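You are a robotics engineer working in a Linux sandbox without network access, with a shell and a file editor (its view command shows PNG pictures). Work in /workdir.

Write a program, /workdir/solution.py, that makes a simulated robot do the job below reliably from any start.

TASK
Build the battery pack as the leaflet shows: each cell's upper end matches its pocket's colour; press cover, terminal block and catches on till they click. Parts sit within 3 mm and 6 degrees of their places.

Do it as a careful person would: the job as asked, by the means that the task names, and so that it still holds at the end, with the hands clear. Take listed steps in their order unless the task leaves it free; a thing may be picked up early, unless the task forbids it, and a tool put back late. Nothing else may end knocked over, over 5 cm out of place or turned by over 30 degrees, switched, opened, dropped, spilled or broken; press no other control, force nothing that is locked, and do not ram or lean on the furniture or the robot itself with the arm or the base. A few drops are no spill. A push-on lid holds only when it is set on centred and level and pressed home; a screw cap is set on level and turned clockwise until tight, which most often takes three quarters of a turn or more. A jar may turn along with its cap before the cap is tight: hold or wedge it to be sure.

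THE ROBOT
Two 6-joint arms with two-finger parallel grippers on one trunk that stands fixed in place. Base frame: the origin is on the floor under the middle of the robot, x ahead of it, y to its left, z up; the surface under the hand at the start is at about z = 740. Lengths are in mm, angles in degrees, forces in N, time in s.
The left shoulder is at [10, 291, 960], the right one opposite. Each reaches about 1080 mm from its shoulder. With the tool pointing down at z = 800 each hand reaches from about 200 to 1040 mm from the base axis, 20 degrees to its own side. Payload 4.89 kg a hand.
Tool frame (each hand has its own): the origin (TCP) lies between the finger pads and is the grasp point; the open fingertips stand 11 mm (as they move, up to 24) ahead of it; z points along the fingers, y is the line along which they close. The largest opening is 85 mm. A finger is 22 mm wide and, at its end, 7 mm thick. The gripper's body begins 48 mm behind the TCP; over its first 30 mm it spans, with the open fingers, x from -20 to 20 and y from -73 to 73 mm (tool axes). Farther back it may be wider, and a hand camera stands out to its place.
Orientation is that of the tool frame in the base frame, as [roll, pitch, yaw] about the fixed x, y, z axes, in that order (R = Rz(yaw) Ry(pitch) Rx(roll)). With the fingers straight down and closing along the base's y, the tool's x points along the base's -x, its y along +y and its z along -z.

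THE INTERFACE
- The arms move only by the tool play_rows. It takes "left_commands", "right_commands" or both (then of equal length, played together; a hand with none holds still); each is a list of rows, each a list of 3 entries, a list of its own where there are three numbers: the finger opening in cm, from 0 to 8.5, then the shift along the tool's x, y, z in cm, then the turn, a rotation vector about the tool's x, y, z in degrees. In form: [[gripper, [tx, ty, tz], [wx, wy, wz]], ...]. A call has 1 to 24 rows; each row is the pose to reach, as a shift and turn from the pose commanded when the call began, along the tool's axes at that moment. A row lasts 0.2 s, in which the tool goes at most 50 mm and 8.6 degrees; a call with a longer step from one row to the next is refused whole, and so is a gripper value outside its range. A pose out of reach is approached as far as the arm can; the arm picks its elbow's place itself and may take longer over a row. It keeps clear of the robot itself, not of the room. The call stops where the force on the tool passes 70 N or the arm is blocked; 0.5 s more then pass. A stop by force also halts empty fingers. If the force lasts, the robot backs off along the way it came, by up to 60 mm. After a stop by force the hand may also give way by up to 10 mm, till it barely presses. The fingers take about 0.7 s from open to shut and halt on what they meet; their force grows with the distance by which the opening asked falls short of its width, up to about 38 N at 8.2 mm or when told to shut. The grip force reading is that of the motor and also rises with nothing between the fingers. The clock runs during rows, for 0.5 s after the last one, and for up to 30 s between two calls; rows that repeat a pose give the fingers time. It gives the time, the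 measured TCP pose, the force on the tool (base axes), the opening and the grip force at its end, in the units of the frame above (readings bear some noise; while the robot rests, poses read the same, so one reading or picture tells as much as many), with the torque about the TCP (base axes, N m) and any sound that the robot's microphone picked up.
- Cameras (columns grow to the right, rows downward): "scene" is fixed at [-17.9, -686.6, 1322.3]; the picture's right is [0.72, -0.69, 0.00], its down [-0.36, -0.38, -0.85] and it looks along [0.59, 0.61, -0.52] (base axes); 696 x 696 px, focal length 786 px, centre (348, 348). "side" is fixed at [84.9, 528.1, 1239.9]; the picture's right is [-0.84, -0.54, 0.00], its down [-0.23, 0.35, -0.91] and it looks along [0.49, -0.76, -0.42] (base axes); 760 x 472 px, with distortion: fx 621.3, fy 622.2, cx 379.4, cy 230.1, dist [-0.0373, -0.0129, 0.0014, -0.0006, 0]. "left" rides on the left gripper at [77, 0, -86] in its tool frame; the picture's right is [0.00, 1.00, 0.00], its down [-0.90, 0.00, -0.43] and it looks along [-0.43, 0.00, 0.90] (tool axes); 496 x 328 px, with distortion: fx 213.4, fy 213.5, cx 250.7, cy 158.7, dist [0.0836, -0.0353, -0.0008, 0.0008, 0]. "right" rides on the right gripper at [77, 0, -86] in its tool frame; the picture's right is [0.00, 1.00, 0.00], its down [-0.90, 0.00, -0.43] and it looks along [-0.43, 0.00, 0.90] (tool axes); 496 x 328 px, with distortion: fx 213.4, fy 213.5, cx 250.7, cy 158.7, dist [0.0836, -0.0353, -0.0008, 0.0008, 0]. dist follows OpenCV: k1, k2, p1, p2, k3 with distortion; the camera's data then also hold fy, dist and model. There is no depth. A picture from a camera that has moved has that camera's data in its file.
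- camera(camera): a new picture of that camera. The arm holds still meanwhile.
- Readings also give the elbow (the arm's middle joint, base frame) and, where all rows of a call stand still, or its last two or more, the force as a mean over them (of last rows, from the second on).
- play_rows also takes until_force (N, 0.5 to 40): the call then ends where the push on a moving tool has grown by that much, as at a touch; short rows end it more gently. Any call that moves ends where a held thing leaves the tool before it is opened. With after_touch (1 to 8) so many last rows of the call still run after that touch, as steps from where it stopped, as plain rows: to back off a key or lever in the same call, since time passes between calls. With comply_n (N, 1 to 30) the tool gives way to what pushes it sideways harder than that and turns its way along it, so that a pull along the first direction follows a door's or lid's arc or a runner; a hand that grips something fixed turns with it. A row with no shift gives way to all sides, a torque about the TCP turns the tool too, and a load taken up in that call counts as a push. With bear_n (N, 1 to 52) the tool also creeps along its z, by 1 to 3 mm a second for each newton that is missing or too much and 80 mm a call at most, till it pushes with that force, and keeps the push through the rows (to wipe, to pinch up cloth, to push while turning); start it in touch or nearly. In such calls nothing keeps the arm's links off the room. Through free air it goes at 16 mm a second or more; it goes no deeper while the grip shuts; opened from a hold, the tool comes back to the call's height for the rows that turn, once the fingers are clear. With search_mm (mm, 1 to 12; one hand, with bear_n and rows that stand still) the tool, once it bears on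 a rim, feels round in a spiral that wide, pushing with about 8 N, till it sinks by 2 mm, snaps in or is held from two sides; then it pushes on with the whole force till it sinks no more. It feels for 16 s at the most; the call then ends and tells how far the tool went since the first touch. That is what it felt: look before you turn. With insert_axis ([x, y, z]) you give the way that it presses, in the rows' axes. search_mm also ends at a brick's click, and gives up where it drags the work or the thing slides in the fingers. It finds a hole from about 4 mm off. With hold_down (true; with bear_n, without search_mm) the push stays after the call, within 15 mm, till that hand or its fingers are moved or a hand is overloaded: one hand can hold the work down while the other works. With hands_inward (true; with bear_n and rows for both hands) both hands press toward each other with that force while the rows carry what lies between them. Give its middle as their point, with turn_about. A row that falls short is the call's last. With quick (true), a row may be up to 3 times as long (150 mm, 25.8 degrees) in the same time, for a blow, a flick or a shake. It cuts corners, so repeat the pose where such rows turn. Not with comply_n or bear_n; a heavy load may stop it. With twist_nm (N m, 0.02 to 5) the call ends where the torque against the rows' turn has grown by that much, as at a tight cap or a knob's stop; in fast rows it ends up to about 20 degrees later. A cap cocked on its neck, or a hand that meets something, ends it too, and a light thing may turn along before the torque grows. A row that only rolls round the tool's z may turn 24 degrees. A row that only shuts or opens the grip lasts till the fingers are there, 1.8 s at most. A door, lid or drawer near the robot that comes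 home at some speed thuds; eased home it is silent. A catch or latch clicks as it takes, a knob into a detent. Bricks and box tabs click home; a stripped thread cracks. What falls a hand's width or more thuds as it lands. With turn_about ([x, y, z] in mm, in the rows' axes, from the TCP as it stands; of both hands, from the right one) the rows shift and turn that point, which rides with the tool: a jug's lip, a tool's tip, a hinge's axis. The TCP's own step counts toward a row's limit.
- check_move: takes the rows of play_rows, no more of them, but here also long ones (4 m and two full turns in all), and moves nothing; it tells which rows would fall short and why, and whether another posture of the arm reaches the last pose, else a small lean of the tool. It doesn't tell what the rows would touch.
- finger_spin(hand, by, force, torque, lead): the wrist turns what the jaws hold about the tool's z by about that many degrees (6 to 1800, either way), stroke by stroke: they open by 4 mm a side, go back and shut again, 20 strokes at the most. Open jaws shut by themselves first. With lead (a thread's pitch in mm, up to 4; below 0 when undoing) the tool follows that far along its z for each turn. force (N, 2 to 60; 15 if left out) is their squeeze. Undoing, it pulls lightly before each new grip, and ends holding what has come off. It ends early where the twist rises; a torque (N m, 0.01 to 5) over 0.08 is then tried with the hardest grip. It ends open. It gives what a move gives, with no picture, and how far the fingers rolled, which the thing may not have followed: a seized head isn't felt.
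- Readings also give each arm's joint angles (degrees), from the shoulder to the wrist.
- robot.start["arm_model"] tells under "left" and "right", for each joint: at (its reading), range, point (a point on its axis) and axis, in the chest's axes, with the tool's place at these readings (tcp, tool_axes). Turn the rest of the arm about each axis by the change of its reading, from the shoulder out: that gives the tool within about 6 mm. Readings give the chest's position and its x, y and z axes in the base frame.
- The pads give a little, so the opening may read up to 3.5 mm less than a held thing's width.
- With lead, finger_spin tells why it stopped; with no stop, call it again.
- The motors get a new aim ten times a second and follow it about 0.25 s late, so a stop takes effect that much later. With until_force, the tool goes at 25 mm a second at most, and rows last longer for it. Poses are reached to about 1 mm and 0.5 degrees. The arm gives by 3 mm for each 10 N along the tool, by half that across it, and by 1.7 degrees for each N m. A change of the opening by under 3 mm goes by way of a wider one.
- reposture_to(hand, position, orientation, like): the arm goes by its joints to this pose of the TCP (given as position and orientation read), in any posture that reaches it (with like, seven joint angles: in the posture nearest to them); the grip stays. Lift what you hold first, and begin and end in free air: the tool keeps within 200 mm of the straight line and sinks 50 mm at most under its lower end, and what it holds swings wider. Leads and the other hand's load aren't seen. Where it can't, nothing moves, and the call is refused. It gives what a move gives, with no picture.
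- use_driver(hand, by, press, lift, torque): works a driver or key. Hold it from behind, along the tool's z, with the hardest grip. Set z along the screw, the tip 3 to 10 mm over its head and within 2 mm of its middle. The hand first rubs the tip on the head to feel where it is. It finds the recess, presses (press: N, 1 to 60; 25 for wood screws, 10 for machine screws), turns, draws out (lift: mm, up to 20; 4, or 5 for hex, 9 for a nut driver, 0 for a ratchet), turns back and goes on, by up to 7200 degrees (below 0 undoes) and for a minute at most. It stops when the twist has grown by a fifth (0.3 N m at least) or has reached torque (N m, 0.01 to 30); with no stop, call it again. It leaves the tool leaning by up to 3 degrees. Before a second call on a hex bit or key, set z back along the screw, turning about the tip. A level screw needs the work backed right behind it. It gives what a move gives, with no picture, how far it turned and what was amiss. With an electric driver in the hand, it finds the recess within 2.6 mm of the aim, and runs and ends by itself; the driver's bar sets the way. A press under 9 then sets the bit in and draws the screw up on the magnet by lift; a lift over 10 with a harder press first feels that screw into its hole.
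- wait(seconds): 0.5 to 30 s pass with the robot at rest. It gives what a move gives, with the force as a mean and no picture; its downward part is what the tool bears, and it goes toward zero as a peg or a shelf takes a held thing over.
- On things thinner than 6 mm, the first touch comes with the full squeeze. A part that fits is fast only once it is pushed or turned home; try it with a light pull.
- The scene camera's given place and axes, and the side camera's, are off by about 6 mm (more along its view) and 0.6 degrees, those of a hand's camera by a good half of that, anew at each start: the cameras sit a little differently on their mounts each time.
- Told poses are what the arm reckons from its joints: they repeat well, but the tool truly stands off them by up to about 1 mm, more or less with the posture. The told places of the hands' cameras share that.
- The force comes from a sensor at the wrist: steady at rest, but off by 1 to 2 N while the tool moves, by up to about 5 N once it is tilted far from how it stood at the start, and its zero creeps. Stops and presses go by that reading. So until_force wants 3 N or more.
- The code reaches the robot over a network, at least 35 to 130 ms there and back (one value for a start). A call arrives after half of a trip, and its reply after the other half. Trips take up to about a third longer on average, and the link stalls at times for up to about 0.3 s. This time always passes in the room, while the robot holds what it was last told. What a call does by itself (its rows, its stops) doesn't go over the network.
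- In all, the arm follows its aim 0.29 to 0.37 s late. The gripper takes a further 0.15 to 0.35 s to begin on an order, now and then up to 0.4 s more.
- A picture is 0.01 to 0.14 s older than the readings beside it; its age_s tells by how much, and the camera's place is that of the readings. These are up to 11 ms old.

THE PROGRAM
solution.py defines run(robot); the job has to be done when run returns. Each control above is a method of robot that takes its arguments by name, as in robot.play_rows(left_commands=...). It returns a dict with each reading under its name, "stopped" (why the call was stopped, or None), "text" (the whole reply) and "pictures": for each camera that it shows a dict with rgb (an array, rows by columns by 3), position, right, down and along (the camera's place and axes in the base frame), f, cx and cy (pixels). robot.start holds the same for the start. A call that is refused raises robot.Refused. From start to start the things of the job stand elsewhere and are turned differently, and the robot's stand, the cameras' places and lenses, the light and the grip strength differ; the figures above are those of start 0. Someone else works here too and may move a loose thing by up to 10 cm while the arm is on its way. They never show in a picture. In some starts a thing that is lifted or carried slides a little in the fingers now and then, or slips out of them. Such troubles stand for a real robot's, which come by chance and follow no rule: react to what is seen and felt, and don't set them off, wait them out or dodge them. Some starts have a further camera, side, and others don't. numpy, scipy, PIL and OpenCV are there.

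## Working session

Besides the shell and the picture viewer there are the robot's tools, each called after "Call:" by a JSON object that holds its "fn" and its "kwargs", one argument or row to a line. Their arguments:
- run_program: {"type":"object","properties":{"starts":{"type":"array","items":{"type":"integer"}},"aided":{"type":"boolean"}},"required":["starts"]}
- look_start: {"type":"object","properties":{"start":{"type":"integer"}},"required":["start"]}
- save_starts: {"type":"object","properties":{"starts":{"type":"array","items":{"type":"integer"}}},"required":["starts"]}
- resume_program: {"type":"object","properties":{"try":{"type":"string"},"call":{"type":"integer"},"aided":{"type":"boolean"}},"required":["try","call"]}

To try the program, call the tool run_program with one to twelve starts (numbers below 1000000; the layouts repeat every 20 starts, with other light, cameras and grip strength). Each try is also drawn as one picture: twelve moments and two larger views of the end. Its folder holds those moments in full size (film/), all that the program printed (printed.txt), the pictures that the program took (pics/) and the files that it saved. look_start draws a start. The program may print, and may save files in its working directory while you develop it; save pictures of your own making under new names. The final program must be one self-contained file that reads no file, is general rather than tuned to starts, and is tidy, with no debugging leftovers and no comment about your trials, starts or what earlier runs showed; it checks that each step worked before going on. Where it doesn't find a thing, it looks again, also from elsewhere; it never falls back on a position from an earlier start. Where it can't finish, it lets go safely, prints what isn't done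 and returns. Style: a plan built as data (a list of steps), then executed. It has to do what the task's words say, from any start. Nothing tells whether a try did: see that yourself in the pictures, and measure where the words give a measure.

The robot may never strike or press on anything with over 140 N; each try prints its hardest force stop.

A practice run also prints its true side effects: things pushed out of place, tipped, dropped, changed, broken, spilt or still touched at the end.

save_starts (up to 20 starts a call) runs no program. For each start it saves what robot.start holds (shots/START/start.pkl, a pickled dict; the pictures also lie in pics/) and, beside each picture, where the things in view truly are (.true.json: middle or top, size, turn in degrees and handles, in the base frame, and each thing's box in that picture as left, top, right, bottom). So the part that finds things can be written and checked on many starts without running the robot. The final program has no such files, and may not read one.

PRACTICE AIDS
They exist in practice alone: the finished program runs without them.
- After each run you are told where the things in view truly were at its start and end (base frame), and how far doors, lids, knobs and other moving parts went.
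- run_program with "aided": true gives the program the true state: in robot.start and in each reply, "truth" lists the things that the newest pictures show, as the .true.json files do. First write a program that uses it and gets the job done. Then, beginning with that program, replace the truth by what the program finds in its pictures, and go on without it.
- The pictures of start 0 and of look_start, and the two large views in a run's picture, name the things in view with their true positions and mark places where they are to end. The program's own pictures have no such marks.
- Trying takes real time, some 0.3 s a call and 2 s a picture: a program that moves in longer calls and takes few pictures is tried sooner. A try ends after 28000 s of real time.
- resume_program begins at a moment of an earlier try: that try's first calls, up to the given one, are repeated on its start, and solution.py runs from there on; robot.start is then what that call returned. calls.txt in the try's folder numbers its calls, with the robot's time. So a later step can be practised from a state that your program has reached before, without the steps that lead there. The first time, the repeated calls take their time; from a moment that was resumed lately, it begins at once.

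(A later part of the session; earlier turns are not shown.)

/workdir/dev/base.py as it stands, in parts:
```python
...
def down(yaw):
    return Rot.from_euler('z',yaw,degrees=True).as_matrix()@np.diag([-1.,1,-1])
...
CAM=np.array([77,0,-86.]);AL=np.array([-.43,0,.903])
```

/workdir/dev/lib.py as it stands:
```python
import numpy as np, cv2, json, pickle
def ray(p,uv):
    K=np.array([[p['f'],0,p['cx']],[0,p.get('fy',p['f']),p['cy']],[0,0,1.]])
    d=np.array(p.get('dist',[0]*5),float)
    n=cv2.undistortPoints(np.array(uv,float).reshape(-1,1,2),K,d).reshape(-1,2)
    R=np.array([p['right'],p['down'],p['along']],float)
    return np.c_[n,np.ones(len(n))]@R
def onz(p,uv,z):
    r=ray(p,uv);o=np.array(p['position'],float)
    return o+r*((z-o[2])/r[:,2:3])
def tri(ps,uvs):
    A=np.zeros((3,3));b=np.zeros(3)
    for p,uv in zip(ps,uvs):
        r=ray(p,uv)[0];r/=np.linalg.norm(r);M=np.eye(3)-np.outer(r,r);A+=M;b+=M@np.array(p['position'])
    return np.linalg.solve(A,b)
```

Call:
{"fn": "run_program", "kwargs": {
  "starts": [0],
  "aided": true
}}

```text
start 0: the program ran to its end; ended at 188 s after 137 calls; force stops 0; side effects: none; picture: runs/003_start0/film.png
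truly, at the start (base frame, mm): battery shell middle [466.0, -115.0, 767.0], turned 11.0 degrees; battery cell middle [524.0, -44.0, 761.0], turned 152.0 degrees; battery cell middle [650.0, -31.0, 761.0], turned 125.0 degrees; battery cell middle [420.0, 71.0, 761.0], turned 26.0 degrees; battery cell middle [426.0, -29.0, 761.0], turned 83.0 degrees; battery cell middle [577.0, 32.0, 761.0], turned 108.0 degrees; battery cell middle [600.0, -19.0, 761.0], turned -91.0 degrees; battery cell middle [484.0, 25.0, 761.0], turned 72.0 degrees; battery cell middle [649.0, 47.0, 761.0], turned -84.0 degrees; battery cell middle [596.0, 125.0, 761.0], turned 104.0 degrees; battery cell middle [300.0, -258.0, 761.0], turned 124.0 degrees; link plate middle [570.0, -395.0, 747.0], turned -21.0 degrees; battery cover middle [489.0, -245.0, 777.0], turned 57.0 degrees; terminal block middle [293.0, -205.0, 747.0], turned 120.0 degrees; release catch middle [620.0, -254.0, 749.0], turned 167.0 degrees; release catch middle [378.0, -302.0, 749.0], turned -24.0 degrees
truly, at the end (base frame, mm): battery shell middle [466.0, -115.0, 767.0], turned 11.0 degrees; battery cell middle [524.0, -44.0, 761.0], turned 152.0 degrees; battery cell middle [650.0, -31.0, 761.0], turned 125.0 degrees; battery cell middle [420.0, 71.0, 761.0], turned 26.0 degrees; battery cell middle [426.0, -29.0, 761.0], turned 83.0 degrees; battery cell middle [577.0, 32.0, 761.0], turned 108.0 degrees; battery cell middle [600.0, -19.0, 761.0], turned -91.0 degrees; battery cell middle [484.0, 25.0, 761.0], turned 72.0 degrees; battery cell middle [649.0, 47.0, 761.0], turned -84.0 degrees; battery cell middle [596.0, 125.0, 761.0], turned 104.0 degrees; battery cell middle [300.0, -258.0, 761.0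], turned 124.0 degrees; link plate middle [570.0, -395.0, 747.0], turned -21.0 degrees; battery cover middle [489.0, -245.0, 777.0], turned 57.0 degrees; terminal block middle [293.0, -205.0, 747.0], turned 120.0 degrees; release catch middle [620.0, -254.0, 749.0], turned 167.0 degrees; release catch middle [398.0, -230.0, 749.0], turned -26.0 degrees
.5, -0.2, -0.1]), array([0.1, 0.1, 0.2])) [-0.5, 0.5, 0.1]
[0.3, 0, 0] (array([-0.7, -0.2, -0. ]), array([0.1, 0.1, 0.2])) [-0.1, 0.5, -0.1]
[-0.3, 0, 0] (array([-0.5, -0.2, -0. ]), array([0.1, 0.1, 0.2])) [-0.3, 0.3, -0.2]
[-0.3, 0, 0] (array([-0.2, -0.2, -0. ]), array([0.1, 0.1, 0.2])) [-0.7, 0.3, -0.2]
[0, 0.3, 0] (array([-0.1, -0.5, -0. ]), array([0.1, 0.1, 0.2])) [-0.1, 0.6, -0.1]
[0, 0.3, 0] (array([-0.2, -0.8, -0. ]), array([0.1, 0.1, 0.2])) [0.0, 0.2, 0.1]
[0, -0.3, 0] (array([-0.1, -0.5, -0. ]), array([0.1, 0.1, 0.2])) [-0.5, 0.2, -0.1]
[0, -0.3, 0] (array([-0.2, -0.2, -0. ]), array([0.1, 0.1, 0.2])) [-0.1, 0.5, 0.0]
[0, 0, -10] (array([-1.1, -0.7, -0. ]), array([0.1, 0.1, 0.2])) [0.0, 0.3, -0.2]
[0, 0, -10] (array([-1. , -1. ,  0.2]), array([0.1, 0.2, 0.2])) [-0.4, 0.1, 0.4]
[0, 0, 10] (array([-0.4, -0.6,  0.1]), array([0.1, 0.1, 0.3])) [-0.3, 0.5, -0.4]
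stopped stopped in row 9 (right hand): the force on the tool changed by as much as was asked; the commanded pose now lies on the row's line, as far along as the tool got
22 [579.4, -170.8, 764.5] [-0.2, 0.3, 0.8] 21.6
stopped stopped in row 9 (right hand): the force on the tool changed by as much as was asked; the commanded pose now lies on the row's line, as far along as the tool got
0 [579.9, -170.1, 764.1] [-0.2, 0.3, 0.9] 0.0
stopped stopped in row 13 (right hand): the force on the tool changed by as much as was asked; the commanded pose now lies on the row's line, as far along as the tool got
55 [580.2, -170.1, 760.2] [-0.1, 0.1, 0.5] 55.1
time: 186.3
left_position: [600.3, 530.1, 1150.0]
left_orientation: [180.0, 0.0, -180.0]
left_ft_force: [-0.1, -0.2, 0.1]
left_ft_torque: [0.02, -0.02, 0.0]
left_finger_gap: 85.3
left_grasp_force: 0.2
left_joint angles: [-25.6, 5.8, 0.0, 82.8, 88.6, 90.0, -25.6]
left_elbow: [102.1, 432.1, 1383.1]
right_position: [580.2, -170.1, 760.2]
right_orientation: [-179.9, 0.0, 179.7]
right_ft_force: [-0.1, 0.1, 0.5]
right_ft_torque: [-0.04, -0.05, 0.0]
right_finger_gap: 55.1
right_grasp_force: 0.3
right_joint angles: [12.3, 32.6, 0.0, 111.0, 143.6, 90.1, 12.5]
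right_elbow: [282.1, -363.9, 1317.9]
right joints allow a turn about the tool's z of: [160.0, -180.0]
chest position: [0.2, -0.1, 960.0]
chest axes: [[1.0, 0.0, 0.0], [0.0, 1.0, 0.0], [0.0, 0.0, 1.0]]
stopped in row 13 (right hand): the force on the tool changed by as much as was asked; the commanded pose now lies on the row's line, as far along as the tool got
(array([-0.7, -0.3, -0.2]), array([0., 0., 0.]))
```

```bash
cd /workdir; sed -n '1,12p;47,56p' runs/003_start0/printed.txt | sed 's/array//g' | cut -c1-200; python3 -c "
import pickle,cv2,numpy as np
P=pickle.load(open('runs/003_start0/pics.pkl','rb'))
print([(i,p[0]) for i,p in enumerate(P)])
ims=[cv2.resize(P[i][1]['rgb'][70:230,140:360,::-1],None,fx=2.5,fy=2.5,interpolation=cv2.INTER_CUBIC) for i in (5,6,14,18,20,23,28,33,37)]
cv2.imwrite('dev/b.png',np.vstack([np.hstack(ims[i*3:i*3+3]) for i in range(3)]))
"
```

```text
shell-79 (([-0.43, -0.48, -0.42]), ([ 0.1, -0. , -0.1])) [ 75.96  -0.33 -86.8 ] [-4.306e-01 -7.000e-04  9.025e-01]
shell-34 (([-0.55, -0.22, -0.23]), ([0.1, 0. , 0.1])) [ 76.88  -0.76 -86.6 ] [-4.308e-01 -2.000e-04  9.025e-01]
shell11 (([ 0.08, -0.73, -0.43]), ([ 0.1, -0. , -0.1])) [ 77.62  -0.51 -86.5 ] [-0.4299 -0.      0.9029]
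shell56 (([ 0.12, -0.45, -0.42]), ([0.1, 0. , 0.1])) [ 7.774e+01 -1.000e-02 -8.660e+01] [-4.299e-01  2.000e-04  9.029e-01]
shell101 (([ 0.53, -0.12, -0.42]), ([ 0. , -0. , -0.1])) [ 77.18   0.87 -86.6 ] [-0.4293  0.      0.9032]
shelly25 (([ 0.26,  0.03, -0.34]), ([0.02, 0.  , 0.18])) [ 77.7   -0.81 -86.35] [-4.310e-01 -3.000e-04  9.024e-01]
shelly-25 (([ 0.25, -0.32, -0.33]), ([0.14, 0.2 , 0.09])) [ 77.27  -0.6  -86.93] [-4.296e-01 -2.000e-04  9.030e-01]
shellx25 (([-0.14, -0.43, -0.44]), ([-0.1, -0. , -0. ])) [ 77.72  -0.77 -86.41] [-4.296e-01 -5.000e-04  9.030e-01]
shellx-25 (([ 0.41, -0.74, -0.64]), ([ 0.1 ,  0.08, -0.18])) [ 77.55   0.13 -86.81] [-0.4297 -0.001   0.9029]
cover102 (([ 0.66, -0.51, -0.42]), ([-0.1, -0. ,  0.1])) [ 77.46   1.15 -86.6 ] [-4.302e-01  3.000e-04  9.027e-01]
cover57 (([-0.35, -1.17, -0.32]), ([-0.1, -0.1,  0.2])) [ 77.29   0.15 -86.73] [-0.4293 -0.0012  0.9032]
cover12 (([-0.11, -0.66, -0.42]), ([-0.1, -0.1, -0. ])) [ 77.46  -0.42 -86.74] [-0.4303 -0.0015  0.9027]
cellsx-25 (([-0.37, -0.54, -0.01]), ([0.1 , 0.05, 0.13])) [ 77.24  -0.5  -86.96] [-0.4308 -0.0011  0.9025]
settle (([-0.7, -1. , -0.1]), ([0.1, 0.1, 0.2]))
settle (([-0.7, -1. , -0.2]), ([0.1, 0.1, 0.3]))
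settle (([-0.7, -1. , -0.2]), ([0.1, 0.1, 0.3]))
[0.3, 0, 0] (([-1. , -1. , -0.2]), ([0.1, 0.1, 0.2])) [-0.1, 0.2, 0.1]
[0.3, 0, 0] (([-0.5, -0.2, -0.1]), ([0.1, 0.1, 0.2])) [-0.5, 0.5, 0.1]
[0.3, 0, 0] (([-0.7, -0.2, -0. ]), ([0.1, 0.1, 0.2])) [-0.1, 0.5, -0.1]
[-0.3, 0, 0] (([-0.5, -0.2, -0. ]), ([0.1, 0.1, 0.2])) [-0.3, 0.3, -0.2]
[-0.3, 0, 0] (([-0.2, -0.2, -0. ]), ([0.1, 0.1, 0.2])) [-0.7, 0.3, -0.2]
[0, 0.3, 0] (([-0.1, -0.5, -0. ]), ([0.1, 0.1, 0.2])) [-0.1, 0.6, -0.1]
[(0, 'shell-79'), (1, 'shell-34'), (2, 'shell11'), (3, 'shell56'), (4, 'shell101'), (5, 'shelly25'), (6, 'shelly-25'), (7, 'shellx25'), (8, 'shellx-25'), (9, 'cover102'), (10, 'cover57'), (11, 'cover12'), (12, 'cover-33'), (13, 'cover-78'), (14, 'covery25'), (15, 'covery-25'), (16, 'coverx25'), (17, 'coverx-25'), (18, 'plate-111'), (19, 'plate-66'), (20, 'plate-21'), (21, 'plate24'), (22, 'plate69'), (23, 'platey25'), (24, 'platey-25'), (25, 'platex25'), (26, 'platex-25'), (27, 'catch66'), (28, 'catch21'), (29, 'catch-24'), (30, 'catch-69'), (31, 'catchy25'), (32, 'catchx25'), (33, 'term-60'), (34, 'term-15'), (35, 'term30'), (36, 'term75'), (37, 'termy25'), (38, 'termx25'), (39, 'cells90'), (40, 'cells30'), (41, 'cells-30'), (42, 'cells-90'), (43, 'cellsy25'), (44, 'cellsy-25'), (45, 'cellsx25'), (46, 'cellsx-25')]
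```

View /workdir/dev/b.png

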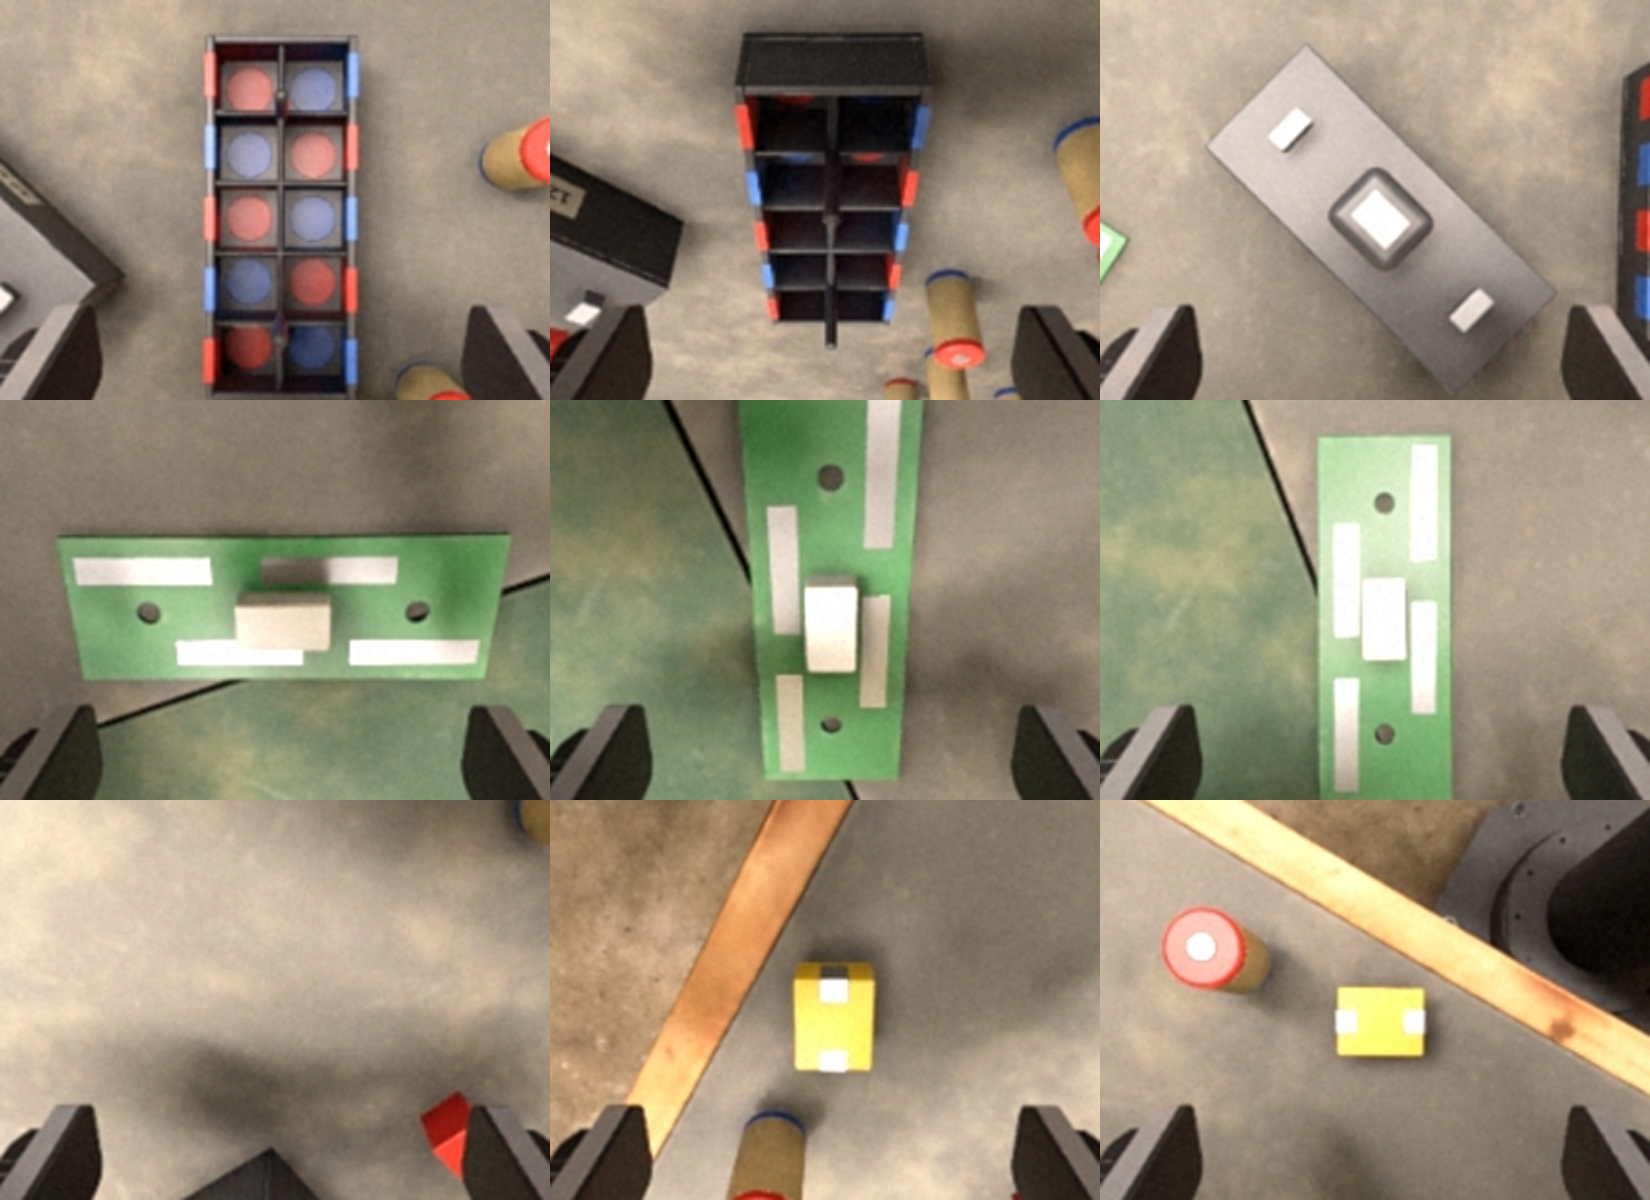

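```bash
cd /workdir
cat > dev/ba0.py <<'E'
from lib import *
from base import *
from scipy.optimize import least_squares
import re
P=pickle.load(open('../runs/003_start0/pics.pkl','rb'))
# commanded poses
cmd=[]
for name,t,yaws,d in (('shell',[466,-115,760],(-79,-34,11,56,101),175),('cover',[489,-245,775],(102,57,12,-33,-78),175),('plate',[570,-395,745],(-111,-66,-21,24,69),150),('catch',[378,-302,750],(66,21,-24,-69),150),('term',[293,-205,750],(-60,-15,30,75),150),('cells',[560,0,780],(90,30,-30,-90),190)):
    for yaw in yaws:
        R=down(yaw);cmd.append((np.array(t)-R@AL*d-R@CAM,R))
    for ax,a in (('y',25),('y',-25),('x',25),('x',-25)):
        if name in('catch','term') and a!=25 : continue
        R=down(yaws[2])@Rot.from_euler(ax,a,degrees=True).as_matrix();cmd.append((np.array(t)-R@AL*(d+25)-R@CAM,R))
pickle.dump(cmd,open('cmd3.pkl','wb'))
for nm,poses in (('meas',[p[2] for p in P]),('cmd',cmd)):
    A=np.vstack([np.c_[R,np.eye(3)] for p,R in poses]);b=np.concatenate([q[1]['position']-p for q,(p,R) in zip(P,poses)])
    x=np.linalg.lstsq(A,b,rcond=None)[0];print(nm,x.round(2),(b-A@x).reshape(-1,3).std(0))
    w=np.array([Rot.from_matrix(R.T@np.array([q[1][k] for k in('right','down','along')]).T).as_euler('xyz',degrees=True) for q,(p,R) in zip(P,poses)]);print(w.mean(0),w.std(0))
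ims=[cv2.resize(P[i][1]['rgb'][a:a+90,b:b+110,::-1],None,fx=7,fy=7,interpolation=cv2.INTER_CUBIC) for i,a,b in ((0,110,160),(7,90,200),(13,110,160),(16,90,180))]
cv2.imwrite('b.png',(255*(np.vstack([np.hstack(ims[i*2:i*2+2]) for i in range(2)])/255.)**.7).astype('uint8'))
E
cd dev; python3 ba0.py
```

```text
meas [ 7.681e+01  4.000e-02 -8.599e+01 -6.200e-01 -6.000e-01  6.300e-01] [0.16771384 0.15739911 0.10846762]
[-2.54825811e+01 -4.08018797e-02  8.99963828e+01] [0.04727846 0.04059494 0.0318682 ]
cmd [ 7.688e+01 -5.000e-02 -8.589e+01 -8.600e-01 -1.060e+00  5.300e-01] [0.43349922 0.33110508 0.32107039]
[-2.54950373e+01 -6.51142379e-02  9.00214710e+01] [0.09230053 0.10069979 0.09447866]
```

View /workdir/dev/b.png

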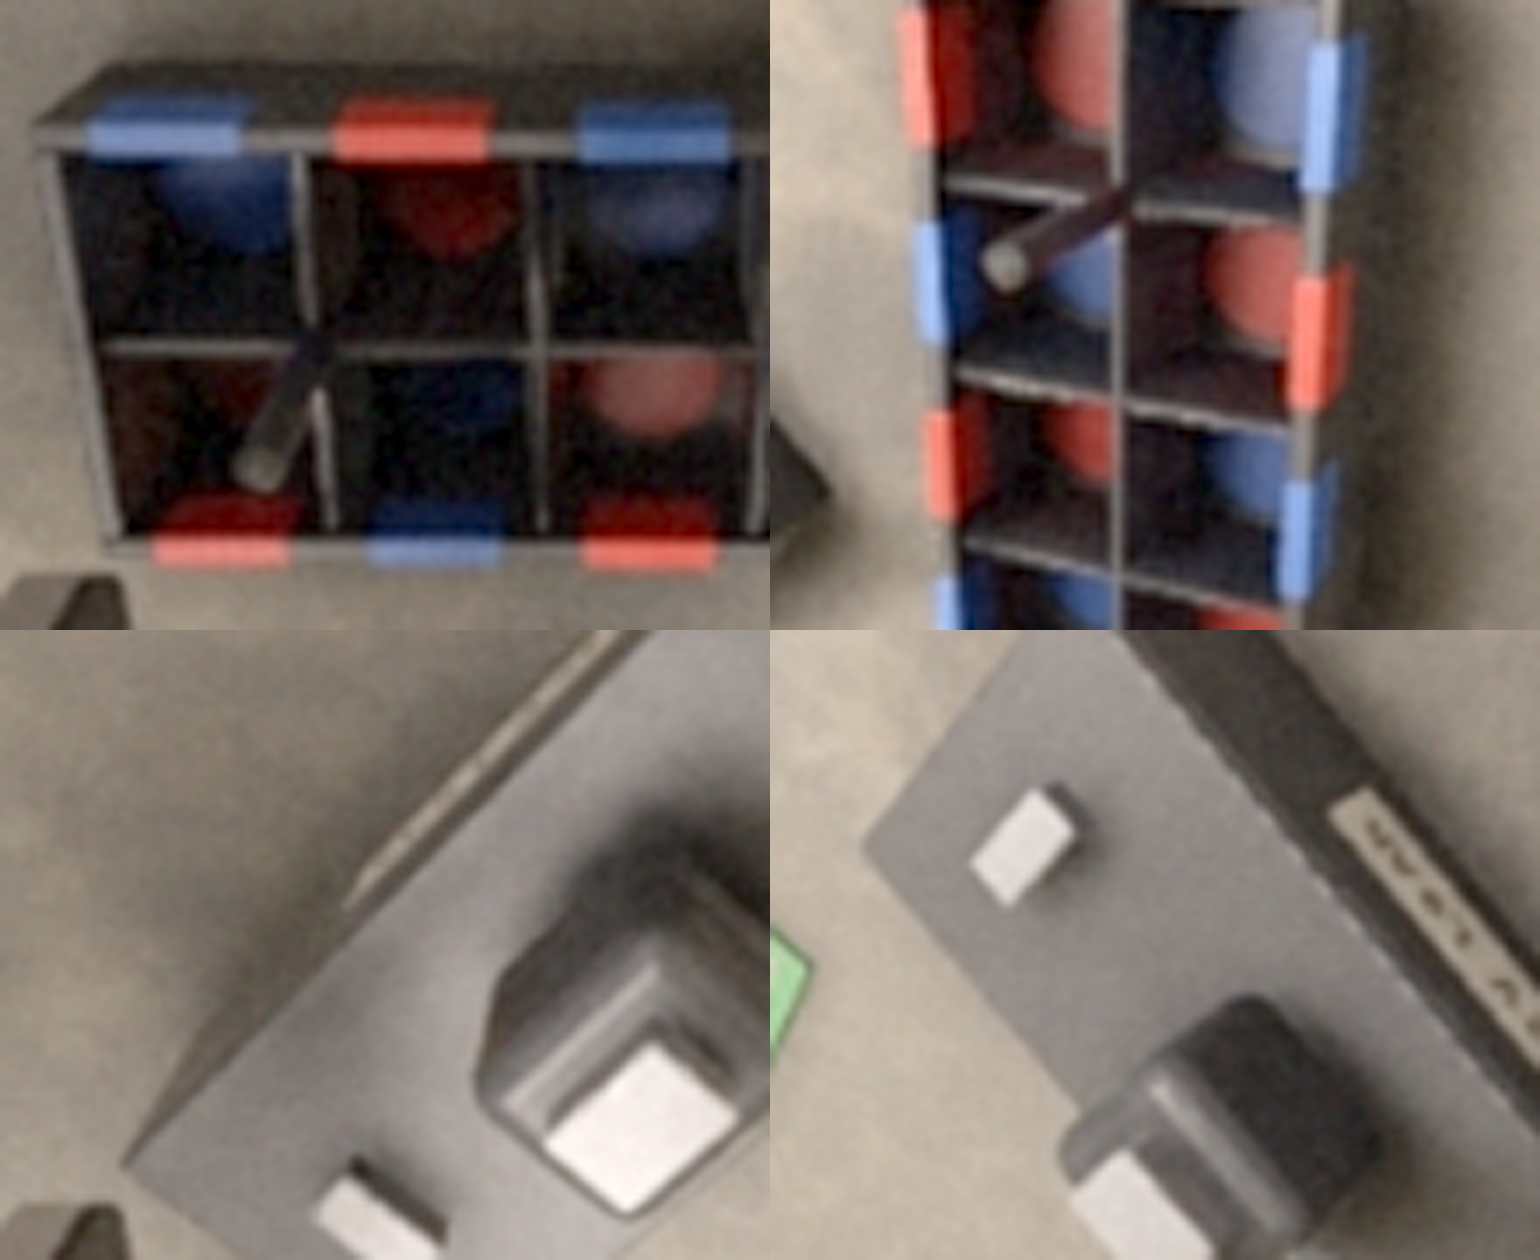

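```bash
cd /workdir/dev; cat > geo.py <<'E'
from lib import *
from base import *
from scipy.optimize import least_squares
from scipy.ndimage import map_coordinates
import sys
def T(R=np.eye(3),p=(0,0,0)):
    M=np.eye(4);M[:3,:3]=R;M[:3,3]=p;return M
def ex(v): return T(Rot.from_rotvec(v[3:],degrees=True).as_matrix(),v[:3])
def flat(x,y,z,a): return ex(np.array([x,y,z,0,0,a],float))
def ap(M,p): return p@M[:3,:3].T+M[:3,3]
NOM=T(Rot.from_euler('xyz',[-25.49,0,90],degrees=True).as_matrix(),[76.85,0,-86])
def proj(pic,C,X):
    q=(X-C[:3,3])@C[:3,:3];x=q[:,0]/q[:,2];y=q[:,1]/q[:,2];k1,k2,p1,p2,k3=pic['dist'];r=x*x+y*y;g=1+k1*r+k2*r*r
    return np.c_[pic['f']*(x*g+2*p1*x*y+p2*(r+2*x*x))+pic['cx'],pic['fy']*(y*g+p1*(r+2*y*y)+2*p2*x*y)+pic['cy']]
def rect(cx,cy,z,sx,sy,nx,ny):
    P=[];N=[]
    for s in(1,-1):
        for u in (np.arange(nx)+.5)/nx-.5: P.append([cx+u*(sx-2),cy+s*sy/2,z]);N.append([0,s,0])
        for u in (np.arange(ny)+.5)/ny-.5: P.append([cx+s*sx/2,cy+u*(sy-2),z]);N.append([s,0,0])
    return np.array(P),np.array(N,float)
def circ(cx,cy,z,d,n):
    a=np.arange(n)*2*np.pi/n;N=np.c_[np.cos(a),np.sin(a),0*a];return N*d/2+[cx,cy,z],N
CH={'r':(1,-1,0),'b':(-1,0,1),'y':(0,1,-1),'g':(-.5,1,-.5),'G':(.5,-1,.5),'l':(.33,.33,.33),'R':(1,0,0),'B':(0,0,1)}
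cells=[(524,-44,0),(650,-31,1),(420,71,0),(426,-29,0),(577,32,1),(600,-19,0),(484,25,1),(649,47,0),(596,125,1),(300,-258,0)]
g=dict(m0=0,m1=0,m2=0,m3=0,m4=0,m5=0,fs=0,dcx=0,dcy=0,sx=466,sy=-115,sa=11,pitch=26,ty=26.5,tz=24,tl=16,tw=3,cx=489,cy=-245,ca=57,kx=48,kz=44,kw=8,kl=15,uz=73.5,ul=16,uw=12,px=570,py=-395,pa=-21,pl=124,pw=46,pz=1.6,hx=39,hd=7,bl=26,bw=14,bz=13.6,ex=293,ey=-205,ea=120,el=28,ew=22,ez=15,cd=21.5,rz=42,blz=42,dr=7,db=11,cvz=38,cvl=134,cvw=55,dz=22,dw=1.5,dp=26)
for i,c in enumerate(cells): g[f'x{i}']=c[0];g[f'y{i}']=c[1]
def model(g):
    O=[]
    def add(nm,M,pn,ch): O.append((nm,ap(M,pn[0]),pn[1]@M[:3,:3].T,ch))
    for i,c in enumerate(cells):
        z=g['blz' if c[2] else 'rz']
        add('cell',flat(0,0,740,0),circ(g[f'x{i}'],g[f'y{i}'],z,g['cd'],20),'b' if c[2] else 'r')
    S=flat(g['sx'],g['sy'],740,g['sa'])
    for i in range(5):
        for s in(1,-1): add('tab',S,rect((i-2)*g['pitch'],s*g['ty'],g['tz'],g['tl'],g['tw'],3,2),'B' if (i%2==0)==(s>0) else 'R')
    for i in range(4):
        for s in(1,-1): add('div',S,rect((i-1.5)*g['dp'],s*14,g['dz'],g['dw'],12,0,2),'l')
    for i in range(5): add('div',S,rect((i-2)*g['dp'],0,g['dz'],12,g['dw'],2,0),'l')
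    C=flat(g['cx'],g['cy'],740,g['ca'])
    for s in(1,-1): add('stud',C,rect(s*g['kx'],0,g['kz'],g['kw'],g['kl'],3,5),'l')
    add('stud',C,rect(0,0,g['uz'],g['ul'],g['uw'],5,4),'l')
    L=flat(g['px'],g['py'],740,g['pa'])
    add('plate',L,rect(0,0,g['pz'],g['pl'],g['pw'],16,8),'g')
    for s in(1,-1): add('hole',L,circ(s*g['hx'],0,g['pz'],g['hd'],8),'G')
    add('blk',L,rect(0,0,g['bz'],g['bl'],g['bw'],6,4),'l')
    add('term',flat(g['ex'],g['ey'],740,g['ea']),rect(0,0,g['ez'],g['el'],g['ew'],8,2),'y')
    return np.vstack([o[1] for o in O]),np.vstack([o[2] for o in O]),np.array([CH[o[3]] for o in O for _ in o[1]]),np.array([o[0] for o in O for _ in o[1]])
P=pickle.load(open('../runs/003_start0/pics.pkl','rb'));cmd=pickle.load(open('cmd3.pkl','rb'))
mode=sys.argv[1]
if mode=='cam': Cs=[T(Rot.from_matrix(np.array([q[1][k] for k in('right','down','along')]).T).as_matrix(),q[1]['position']) for q in P]
if mode=='meas': Cs=[T(q[2][1],q[2][0])@NOM for q in P]
if mode=='cmd': Cs=[T(R,p)@NOM for p,R in cmd]
def cam(i,g):
    pic=dict(P[i][1]);pic['f']*=1+g['fs']/100;pic['fy']*=1+g['fs']/100;pic['cx']+=g['dcx'];pic['cy']+=g['dcy']
    return pic,Cs[i]@ex(np.array([g[f'm{k}'] for k in range(6)]))
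keys=list(g)
for it,L in enumerate((7,5,3,3,2,2,1.5,1.5)):
    X,N,ch,nm=model(g);obs=[]
    for i,q in enumerate(P):
        pic,C=cam(i,g);u=proj(pic,C,X);t=proj(pic,C,X+np.cross([0,0,1],N)*.1)-u;o=proj(pic,C,X+N*.1)-u
        n=np.c_[t[:,1],-t[:,0]];n/=np.linalg.norm(n,axis=1)[:,None];n*=np.sign((n*o).sum(1))[:,None]
        qq=(X-C[:3,3])@C[:3,:3]
        ok=(qq[:,2]>50)&(np.hypot(qq[:,0],qq[:,1])/qq[:,2]<1)&(u[:,1]>8)&(u[:,1]<188)&(qq[:,2]<280);k=np.nonzero(ok)[0]
        if not len(k):continue
        s=np.arange(-L-1,L+1.01,.25);pts=u[k,None]+n[k,None]*s[:,None]
        im=cv2.GaussianBlur(q[1]['rgb'].astype('f4'),(0,0),.6)
        pr=(cv2.remap(im,pts.astype('f4'),None,cv2.INTER_CUBIC)*ch[k,None]).sum(2);gr=pr[:,:-4]-pr[:,4:];s=s[2:-2]
        j=gr.argmax(1);good=(j>0)&(j<len(s)-1)&(gr.max(1)>9)
        obs.append((i,k[good],(u[k]+n[k]*s[j][:,None])[good],n[k][good]))
    free=[k for k in keys if k[0]=='m'] if it<2 else [k for k in keys if it>5 and len(sys.argv)>2 or k not in('fs','dcx','dcy')]
    def res(x):
        h={**g,**dict(zip(free,x))};X=model(h)[0]
        return np.concatenate([((proj(*cam(i,h),X[k])-u)*n).sum(1) for i,k,u,n in obs])
    r=least_squares(res,[g[k] for k in free],loss='cauchy',f_scale=max(.3,L/6),max_nfev=6);g.update(zip(free,r.x))
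print(mode,len(r.fun),'mad',np.median(abs(r.fun))*1.48,{k:round(float(v),2) for k,v in g.items() if k[0] not in 'xy'})
print('cell off',np.round([[g[f'x{i}']-c[0],g[f'y{i}']-c[1]] for i,c in enumerate(cells)],1).T)
names=np.concatenate([nm[k] for i,k,u,n in obs]);print({str(n):round(float(np.median(abs(r.fun[names==n]))*1.48),2) for n in set(names)})
pickle.dump((g,[cam(i,g)[1] for i in range(len(P))]),open(f'g_{mode}.pkl','wb'))
E
(python3 geo.py cam; python3 geo.py cam f) & (python3 geo.py meas |cut -c1-200; python3 geo.py cmd | cut -c1-200); wait
```

```text
cam 4679 mad 0.7399999999999965 {'m0': 0.39, 'm1': 1.27, 'm2': -4.24, 'm3': 0.08, 'm4': -0.51, 'm5': 0.01, 'fs': 0.0, 'dcx': 0.0, 'dcy': 0.0, 'sx': 465.73, 'sy': -116.34, 'sa': 10.48, 'pitch': 26.3, 'ty': 26.14, 'tz': 28.74, 'tl': 16.06, 'tw': 3.74, 'cx': 487.24, 'cy': -245.53, 'ca': 56.65, 'kx': 47.19, 'kz': 42.92, 'kw': 7.86, 'kl': 15.3, 'uz': 73.51, 'ul': 16.01, 'uw': 12.03, 'px': 568.92, 'py': -396.66, 'pa': -20.84, 'pl': 123.9, 'pw': 45.13, 'pz': 2.18, 'hx': 39.16, 'hd': 5.96, 'bl': 26.18, 'bw': 14.02, 'bz': 13.26, 'ex': 291.92, 'ey': -206.16, 'ea': 119.98, 'el': 28.02, 'ew': 22.22, 'ez': 14.46, 'cd': 22.72, 'rz': 40.85, 'blz': 41.62, 'dr': 7.0, 'db': 11.0, 'cvz': 38.0, 'cvl': 134.0, 'cvw': 55.0, 'dz': 25.25, 'dw': 1.8, 'dp': 26.34}
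cell off [[-0.3 -0.1  0.2 -0.2 -0.2 -0.5  0.3 -0.2 -0.1 -0.5]
 [-1.2 -0.4 -0.3 -0.7 -1.3 -0.7 -1.2 -0.3 -0.8 -0.5]]
{'blk': 0.74, 'term': 0.74, 'cell': 0.74, 'plate': 1.11, 'tab': 0.74, 'stud': 1.11, 'hole': 0.74, 'div': 0.37}
meas 4562 mad 0.7400000000000024 {'m0': 0.1, 'm1': 1.41, 'm2': -4.62, 'm3': 0.11, 'm4': -0.42, 'm5': 0.01, 'fs': 0.0, 'dcx': 0.0, 'dcy': 0.0, 'sx': 466.43, 'sy': -115.66, 'sa': 10.16, 'pitch': 26.44, 
cell off [[-0.   0.   0.3  0.2  0.3  0.   0.9  0.  -0.   0.1]
 [-0.8 -0.1 -0.  -0.1 -0.5 -0.3 -0.6 -0.2 -0.6 -0. ]]
{'blk': 0.37, 'plate': 0.37, 'tab': 1.48, 'term': 1.11, 'cell': 0.74, 'stud': 0.74, 'hole': 0.37, 'div': 0.74}
cam 4679 mad 0.7399999999999965 {'m0': 0.39, 'm1': 1.27, 'm2': -4.24, 'm3': 0.08, 'm4': -0.51, 'm5': 0.01, 'fs': 0.0, 'dcx': 0.0, 'dcy': 0.0, 'sx': 465.73, 'sy': -116.34, 'sa': 10.48, 'pitch': 26.3, 'ty': 26.14, 'tz': 28.74, 'tl': 16.06, 'tw': 3.74, 'cx': 487.24, 'cy': -245.53, 'ca': 56.65, 'kx': 47.19, 'kz': 42.92, 'kw': 7.86, 'kl': 15.3, 'uz': 73.51, 'ul': 16.01, 'uw': 12.03, 'px': 568.92, 'py': -396.66, 'pa': -20.84, 'pl': 123.9, 'pw': 45.13, 'pz': 2.18, 'hx': 39.16, 'hd': 5.96, 'bl': 26.18, 'bw': 14.02, 'bz': 13.26, 'ex': 291.92, 'ey': -206.16, 'ea': 119.98, 'el': 28.02, 'ew': 22.22, 'ez': 14.46, 'cd': 22.72, 'rz': 40.85, 'blz': 41.62, 'dr': 7.0, 'db': 11.0, 'cvz': 38.0, 'cvl': 134.0, 'cvw': 55.0, 'dz': 25.25, 'dw': 1.8, 'dp': 26.34}
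cell off [[-0.3 -0.1  0.2 -0.2 -0.2 -0.5  0.3 -0.2 -0.1 -0.5]
 [-1.2 -0.4 -0.3 -0.7 -1.3 -0.7 -1.2 -0.3 -0.8 -0.5]]
{'stud': 1.11, 'plate': 1.11, 'term': 0.74, 'blk': 0.74, 'cell': 0.74, 'hole': 0.74, 'tab': 0.74, 'div': 0.37}
cmd 4631 mad 0.4728802230456934 {'m0': 0.45, 'm1': 1.72, 'm2': -5.5, 'm3': 0.11, 'm4': -0.54, 'm5': 0.01, 'fs': 0.0, 'dcx': 0.0, 'dcy': 0.0, 'sx': 466.38, 'sy': -114.94, 'sa': 10.5, 'pitch': 26.25, 't
cell off [[ 0.9  1.7  1.4  0.4  1.6  1.1  1.1  1.8  1.2  0.5]
 [-0.4 -0.3  0.8  0.8 -0.  -0.3  0.2  0.   0.4  0.6]]
{'div': 0.52, 'hole': 0.49, 'term': 0.35, 'plate': 0.43, 'cell': 0.58, 'stud': 0.38, 'tab': 0.45, 'blk': 0.43}
```

```bash
cd /workdir/dev; python3 - <<'E'
s=open('geo.py').read()
s=s.replace("    r=least_squares(res,[g[k] for k in free],loss='cauchy',f_scale=max(.3,L/6),max_nfev=6);g.update(zip(free,r.x))",
"""    x=np.array([g[k] for k in free],float);r0=res(x);J=np.array([(res(x+d*.01)-r0)/.01 for d in np.eye(len(x))]).T;dx=0*x
    for _ in range(15):
        w=1/(1+((r0+J@dx)/max(.4,L/5))**2);dx=-np.linalg.solve(J.T@(J*w[:,None])+1e-2*np.eye(len(x)),J.T@(w*r0))
    class r: fun=res(x+dx)
    g.update(zip(free,x+dx))""").replace("tz=24","tz=28").replace("dz=22","dz=26").replace("m2=0","m2=-4").replace("(7,5,3,3,2,2,1.5,1.5)","(7,5,3,3,2,2,2,1.5,1.5,1.5)")
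open('geo.py','w').write(s)
E
export OMP_NUM_THREADS=1; (python3 geo.py cam f > o2; python3 geo.py cam >o1) & (python3 geo.py meas |cut -c1-200 >o3; python3 geo.py cmd | cut -c1-200 >o4); wait; cat o1 o2 o3 o4
```

```text
cam 4784 mad 0.3701126975850397 {'m0': 0.01, 'm1': 0.99, 'm2': -5.0, 'm3': -0.07, 'm4': -0.37, 'm5': -0.03, 'fs': 0.0, 'dcx': 0.0, 'dcy': 0.0, 'sx': 465.59, 'sy': -116.2, 'sa': 10.65, 'pitch': 26.22, 'ty': 26.17, 'tz': 28.67, 'tl': 16.09, 'tw': 3.73, 'cx': 487.99, 'cy': -246.28, 'ca': 57.17, 'kx': 47.07, 'kz': 43.73, 'kw': 7.84, 'kl': 15.95, 'uz': 73.62, 'ul': 15.78, 'uw': 11.93, 'px': 569.4, 'py': -396.07, 'pa': -20.82, 'pl': 124.31, 'pw': 45.67, 'pz': 2.72, 'hx': 39.29, 'hd': 5.98, 'bl': 26.25, 'bw': 14.25, 'bz': 13.7, 'ex': 292.33, 'ey': -206.16, 'ea': 119.45, 'el': 28.13, 'ew': 22.21, 'ez': 15.33, 'cd': 22.76, 'rz': 41.22, 'blz': 41.65, 'dr': 7.0, 'db': 11.0, 'cvz': 38.0, 'cvl': 134.0, 'cvw': 55.0, 'dz': 25.74, 'dw': 1.89, 'dp': 26.23}
cell off [[-0.3 -0.3  0.2 -0.6  0.1 -0.6  0.1 -0.3 -0.2 -0.7]
 [-1.6 -1.7 -1.4 -0.6 -1.6 -1.6 -1.3 -1.6 -1.4 -0.7]]
{'tab': 0.36, 'stud': 0.36, 'cell': 0.46, 'term': 0.36, 'plate': 0.36, 'hole': 0.37, 'blk': 0.36, 'div': 0.39}
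cam 4779 mad 0.3691624198003832 {'m0': -0.29, 'm1': 0.87, 'm2': -4.9, 'm3': 0.0, 'm4': -0.41, 'm5': -0.03, 'fs': -0.05, 'dcx': -0.58, 'dcy': -0.44, 'sx': 465.59, 'sy': -116.19, 'sa': 10.66, 'pitch': 26.21, 'ty': 26.17, 'tz': 28.7, 'tl': 16.1, 'tw': 3.76, 'cx': 488.0, 'cy': -246.28, 'ca': 57.14, 'kx': 47.07, 'kz': 43.76, 'kw': 7.81, 'kl': 15.92, 'uz': 73.66, 'ul': 15.78, 'uw': 11.95, 'px': 569.39, 'py': -396.06, 'pa': -20.8, 'pl': 124.27, 'pw': 45.69, 'pz': 2.73, 'hx': 39.25, 'hd': 5.97, 'bl': 26.22, 'bw': 14.21, 'bz': 13.7, 'ex': 292.3, 'ey': -206.15, 'ea': 119.52, 'el': 28.2, 'ew': 22.25, 'ez': 15.32, 'cd': 22.76, 'rz': 41.21, 'blz': 41.61, 'dr': 7.0, 'db': 11.0, 'cvz': 38.0, 'cvl': 134.0, 'cvw': 55.0, 'dz': 25.76, 'dw': 1.92, 'dp': 26.22}
cell off [[-0.3 -0.2  0.4 -0.6  0.1 -0.5  0.1 -0.3 -0.2 -0.7]
 [-1.6 -1.8 -1.3 -0.6 -1.5 -1.6 -1.3 -1.5 -1.4 -0.8]]
{'div': 0.38, 'cell': 0.45, 'stud': 0.36, 'hole': 0.38, 'blk': 0.35, 'term': 0.35, 'plate': 0.36, 'tab': 0.36}
meas 4775 mad 0.3705699374329225 {'m0': 0.25, 'm1': 1.23, 'm2': -5.08, 'm3': -0.01, 'm4': -0.42, 'm5': -0.06, 'fs': 0.0, 'dcx': 0.0, 'dcy': 0.0, 'sx': 466.17, 'sy': -115.34, 'sa': 10.68, 'pitch': 26.2
cell off [[ 0.2  0.5  0.9  0.1  0.7  0.1  0.7  0.6  0.6 -0.1]
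 [-0.8 -0.6 -0.3  0.2 -0.7 -0.7 -0.4 -0.6 -0.4  0. ]]
{'blk': 0.37, 'cell': 0.47, 'term': 0.33, 'div': 0.37, 'hole': 0.35, 'stud': 0.35, 'plate': 0.35, 'tab': 0.36}
cmd 4781 mad 0.40486587658454104 {'m0': 0.45, 'm1': 1.71, 'm2': -5.5, 'm3': 0.1, 'm4': -0.53, 'm5': 0.0, 'fs': 0.0, 'dcx': 0.0, 'dcy': 0.0, 'sx': 466.38, 'sy': -114.94, 'sa': 10.52, 'pitch': 26.24, 't
cell off [[ 0.9  1.8  1.5  0.4  1.6  1.1  1.2  1.8  1.3  0.5]
 [-0.3 -0.2  0.8  0.8 -0.  -0.2  0.2  0.   0.4  0.5]]
{'blk': 0.4, 'term': 0.36, 'div': 0.43, 'cell': 0.69, 'tab': 0.39, 'plate': 0.39, 'hole': 0.4, 'stud': 0.37}
```

```bash
cd /workdir
cd dev; cat > ik.py <<'E'
from base import *
from scipy.optimize import least_squares
M=pickle.load(open('../shots/0/start.pkl','rb'))['arm_model']
def fk(side,q):
    m=M[side];T=np.eye(4);pts=[]
    for a,p,d in zip(m['axis'],m['point'],np.array(q)-m['at']):
        pts.append(T[:3,:3]@p+T[:3,3]+[0,0,960])
        R=Rot.from_rotvec(np.array(a)*d,degrees=True).as_matrix();S=np.eye(4);S[:3,:3]=R;S[:3,3]=p-R@p;T=T@S
    return T[:3,:3]@m['tcp']+T[:3,3]+[0,0,960],T[:3,:3]@np.array(m['tool_axes']).T,np.array(pts)
def ik(side,p,R,q):
    def f(q):
        a,B,_=fk(side,q);return np.r_[a-p,5*Rot.from_matrix(B.T@R).as_rotvec(degrees=True),q[2]]
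    r=least_squares(f,q);return r.x,np.linalg.norm(r.fun)
if __name__=='__main__':
  for H in ([400,0,1020],[450,0,1000]):
    for ang in (45,35):
      for side,a in (('left',-ang),('right',180-ang)):
        q=np.array(M[side]['at']);d=np.array([np.cos(np.radians(a)),np.sin(np.radians(a)),0])
        for t in np.linspace(0,90,10):
            q,e=ik(side,np.array(H)-d*40,Rot.from_rotvec(np.cross([0,0,-1],d)*t,degrees=True).as_matrix()@down(0),q)
            if t in(0,50,90):print(H,side,a,t,q.round(),round(e,1))
        print(fk(side,q)[2][3:].round().tolist())
  for p in ([260,0,1040],[300,250,1040],[820,200,1040],[900,0,900],[930,0,800],[250,330,800],[753,-120,900]):
    q,e=ik('left',np.array(p),down(0),M['left']['at']);print(p,q.round(),round(e,1))
E
python3 ik.py
```

```text
[400, 0, 1020] left -45 0.0 [ 36.   1.  -0. 107. 108.  90.  36.] 0.0
[400, 0, 1020] left -45 50.0 [ 30.  -7.   0. 143. 185.  79.  35.] 0.0
[400, 0, 1020] left -45 90.0 [ 27.  34.  -0. 148. 272.  72.  45.] 0.0
[[270.0, 307.0, 1312.0], [258.0, 313.0, 920.0], [201.0, 199.0, 920.0], [271.0, 129.0, 1020.0]]
[400, 0, 1020] right 135 0.0 [ 32.   6.   0. 101. 108.  90.  32.] 0.0
[400, 0, 1020] right 135 50.0 [14. 13. -0. 98. 80. 49.  2.] 0.0
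[400, 0, 1020] right 135 90.0 [  9.  33.  -0.  88.  30.  36. -45.] 0.0
[[285.0, -377.0, 1318.0], [619.0, -325.0, 1120.0], [600.0, -199.0, 1120.0], [529.0, -129.0, 1020.0]]
[400, 0, 1020] left -35 0.0 [ 37.   2.   0. 107. 108.  90.  37.] 0.0
[400, 0, 1020] left -35 50.0 [ 38.  -4.  -0. 141. 187.  92.  37.] 0.0
[400, 0, 1020] left -35 90.0 [ 39.  34.   0. 145. 269.  94.  35.] 0.0
[[242.0, 266.0, 1312.0], [248.0, 261.0, 920.0], [169.0, 162.0, 920.0], [251.0, 104.0, 1020.0]]
[400, 0, 1020] right 145 0.0 [ 33.   7.  -0. 100. 108.  90.  33.] 0.0
[400, 0, 1020] right 145 50.0 [16. 18.  0. 91. 72. 53.  4.] 0.0
[400, 0, 1020] right 145 90.0 [ 12.  38.  -0.  79.  27.  43. -35.] 0.0
[[314.0, -359.0, 1295.0], [657.0, -286.0, 1120.0], [631.0, -162.0, 1120.0], [549.0, -104.0, 1020.0]]
[450, 0, 1000] left -45 0.0 [ 33.   7.  -0. 104. 111.  90.  33.] 0.0
[450, 0, 1000] left -45 50.0 [ 26.   1.  -0. 140. 189.  75.  32.] 0.0
[450, 0, 1000] left -45 90.0 [ 22.  39.   0. 142. 271.  67.  45.] 0.0
[[304.0, 315.0, 1292.0], [298.0, 317.0, 900.0], [251.0, 199.0, 900.0], [321.0, 129.0, 1000.0]]
[450, 0, 1000] right 135 0.0 [ 30.  12.  -0.  98. 110.  90.  30.] 0.0
[450, 0, 1000] right 135 50.0 [13. 20. -0. 92. 80. 50.  0.] 0.0
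[450, 0, 1000] right 135 90.0 [  8.  40.  -0.  79.  29.  37. -45.] 0.0
[[327.0, -374.0, 1288.0], [668.0, -325.0, 1100.0], [650.0, -199.0, 1100.0], [579.0, -129.0, 1000.0]]
[450, 0, 1000] left -35 0.0 [ 33.   7.   0. 104. 111.  90.  33.] 0.0
[450, 0, 1000] left -35 50.0 [ 33.   3.  -0. 139. 191.  88.  33.] 0.0
[450, 0, 1000] left -35 90.0 [ 32.  39.   0. 140. 269.  87.  35.] 0.0
[[281.0, 273.0, 1292.0], [287.0, 269.0, 900.0], [219.0, 162.0, 900.0], [301.0, 104.0, 1000.0]]
[450, 0, 1000] right 145 0.0 [ 30.  13.  -0.  97. 110.  90.  30.] 0.0
[450, 0, 1000] right 145 50.0 [15. 25. -0. 84. 72. 54.  2.] 0.0
[450, 0, 1000] right 145 90.0 [ 11.  45.  -0.  69.  24.  44. -35.] 0.0
[[354.0, -355.0, 1260.0], [706.0, -286.0, 1100.0], [681.0, -162.0, 1100.0], [599.0, -104.0, 1000.0]]
[260, 0, 1040] [ 48.  -4.  -0. 109. 105.  90.  48.] 0.0
[300, 250, 1040] [  8. -33.   0. 128.  95.  90.   8.] 0.0
[820, 200, 1040] [ 6. 43.  0. 46. 89. 90.  6.] 0.0
[900, 0, 900] [18. 78. -0. -0. 81. 90. 18.] 23.8
[930, 0, 800] [17. 85. -0. -0. 89. 89. 17.] 32.7
[250, 330, 800] [-14. 102.  -0. 194. 295.  90. -14.] 0.0
[753, -120, 900] [29. 62. -0. 30. 92. 90. 29.] 0.0
```

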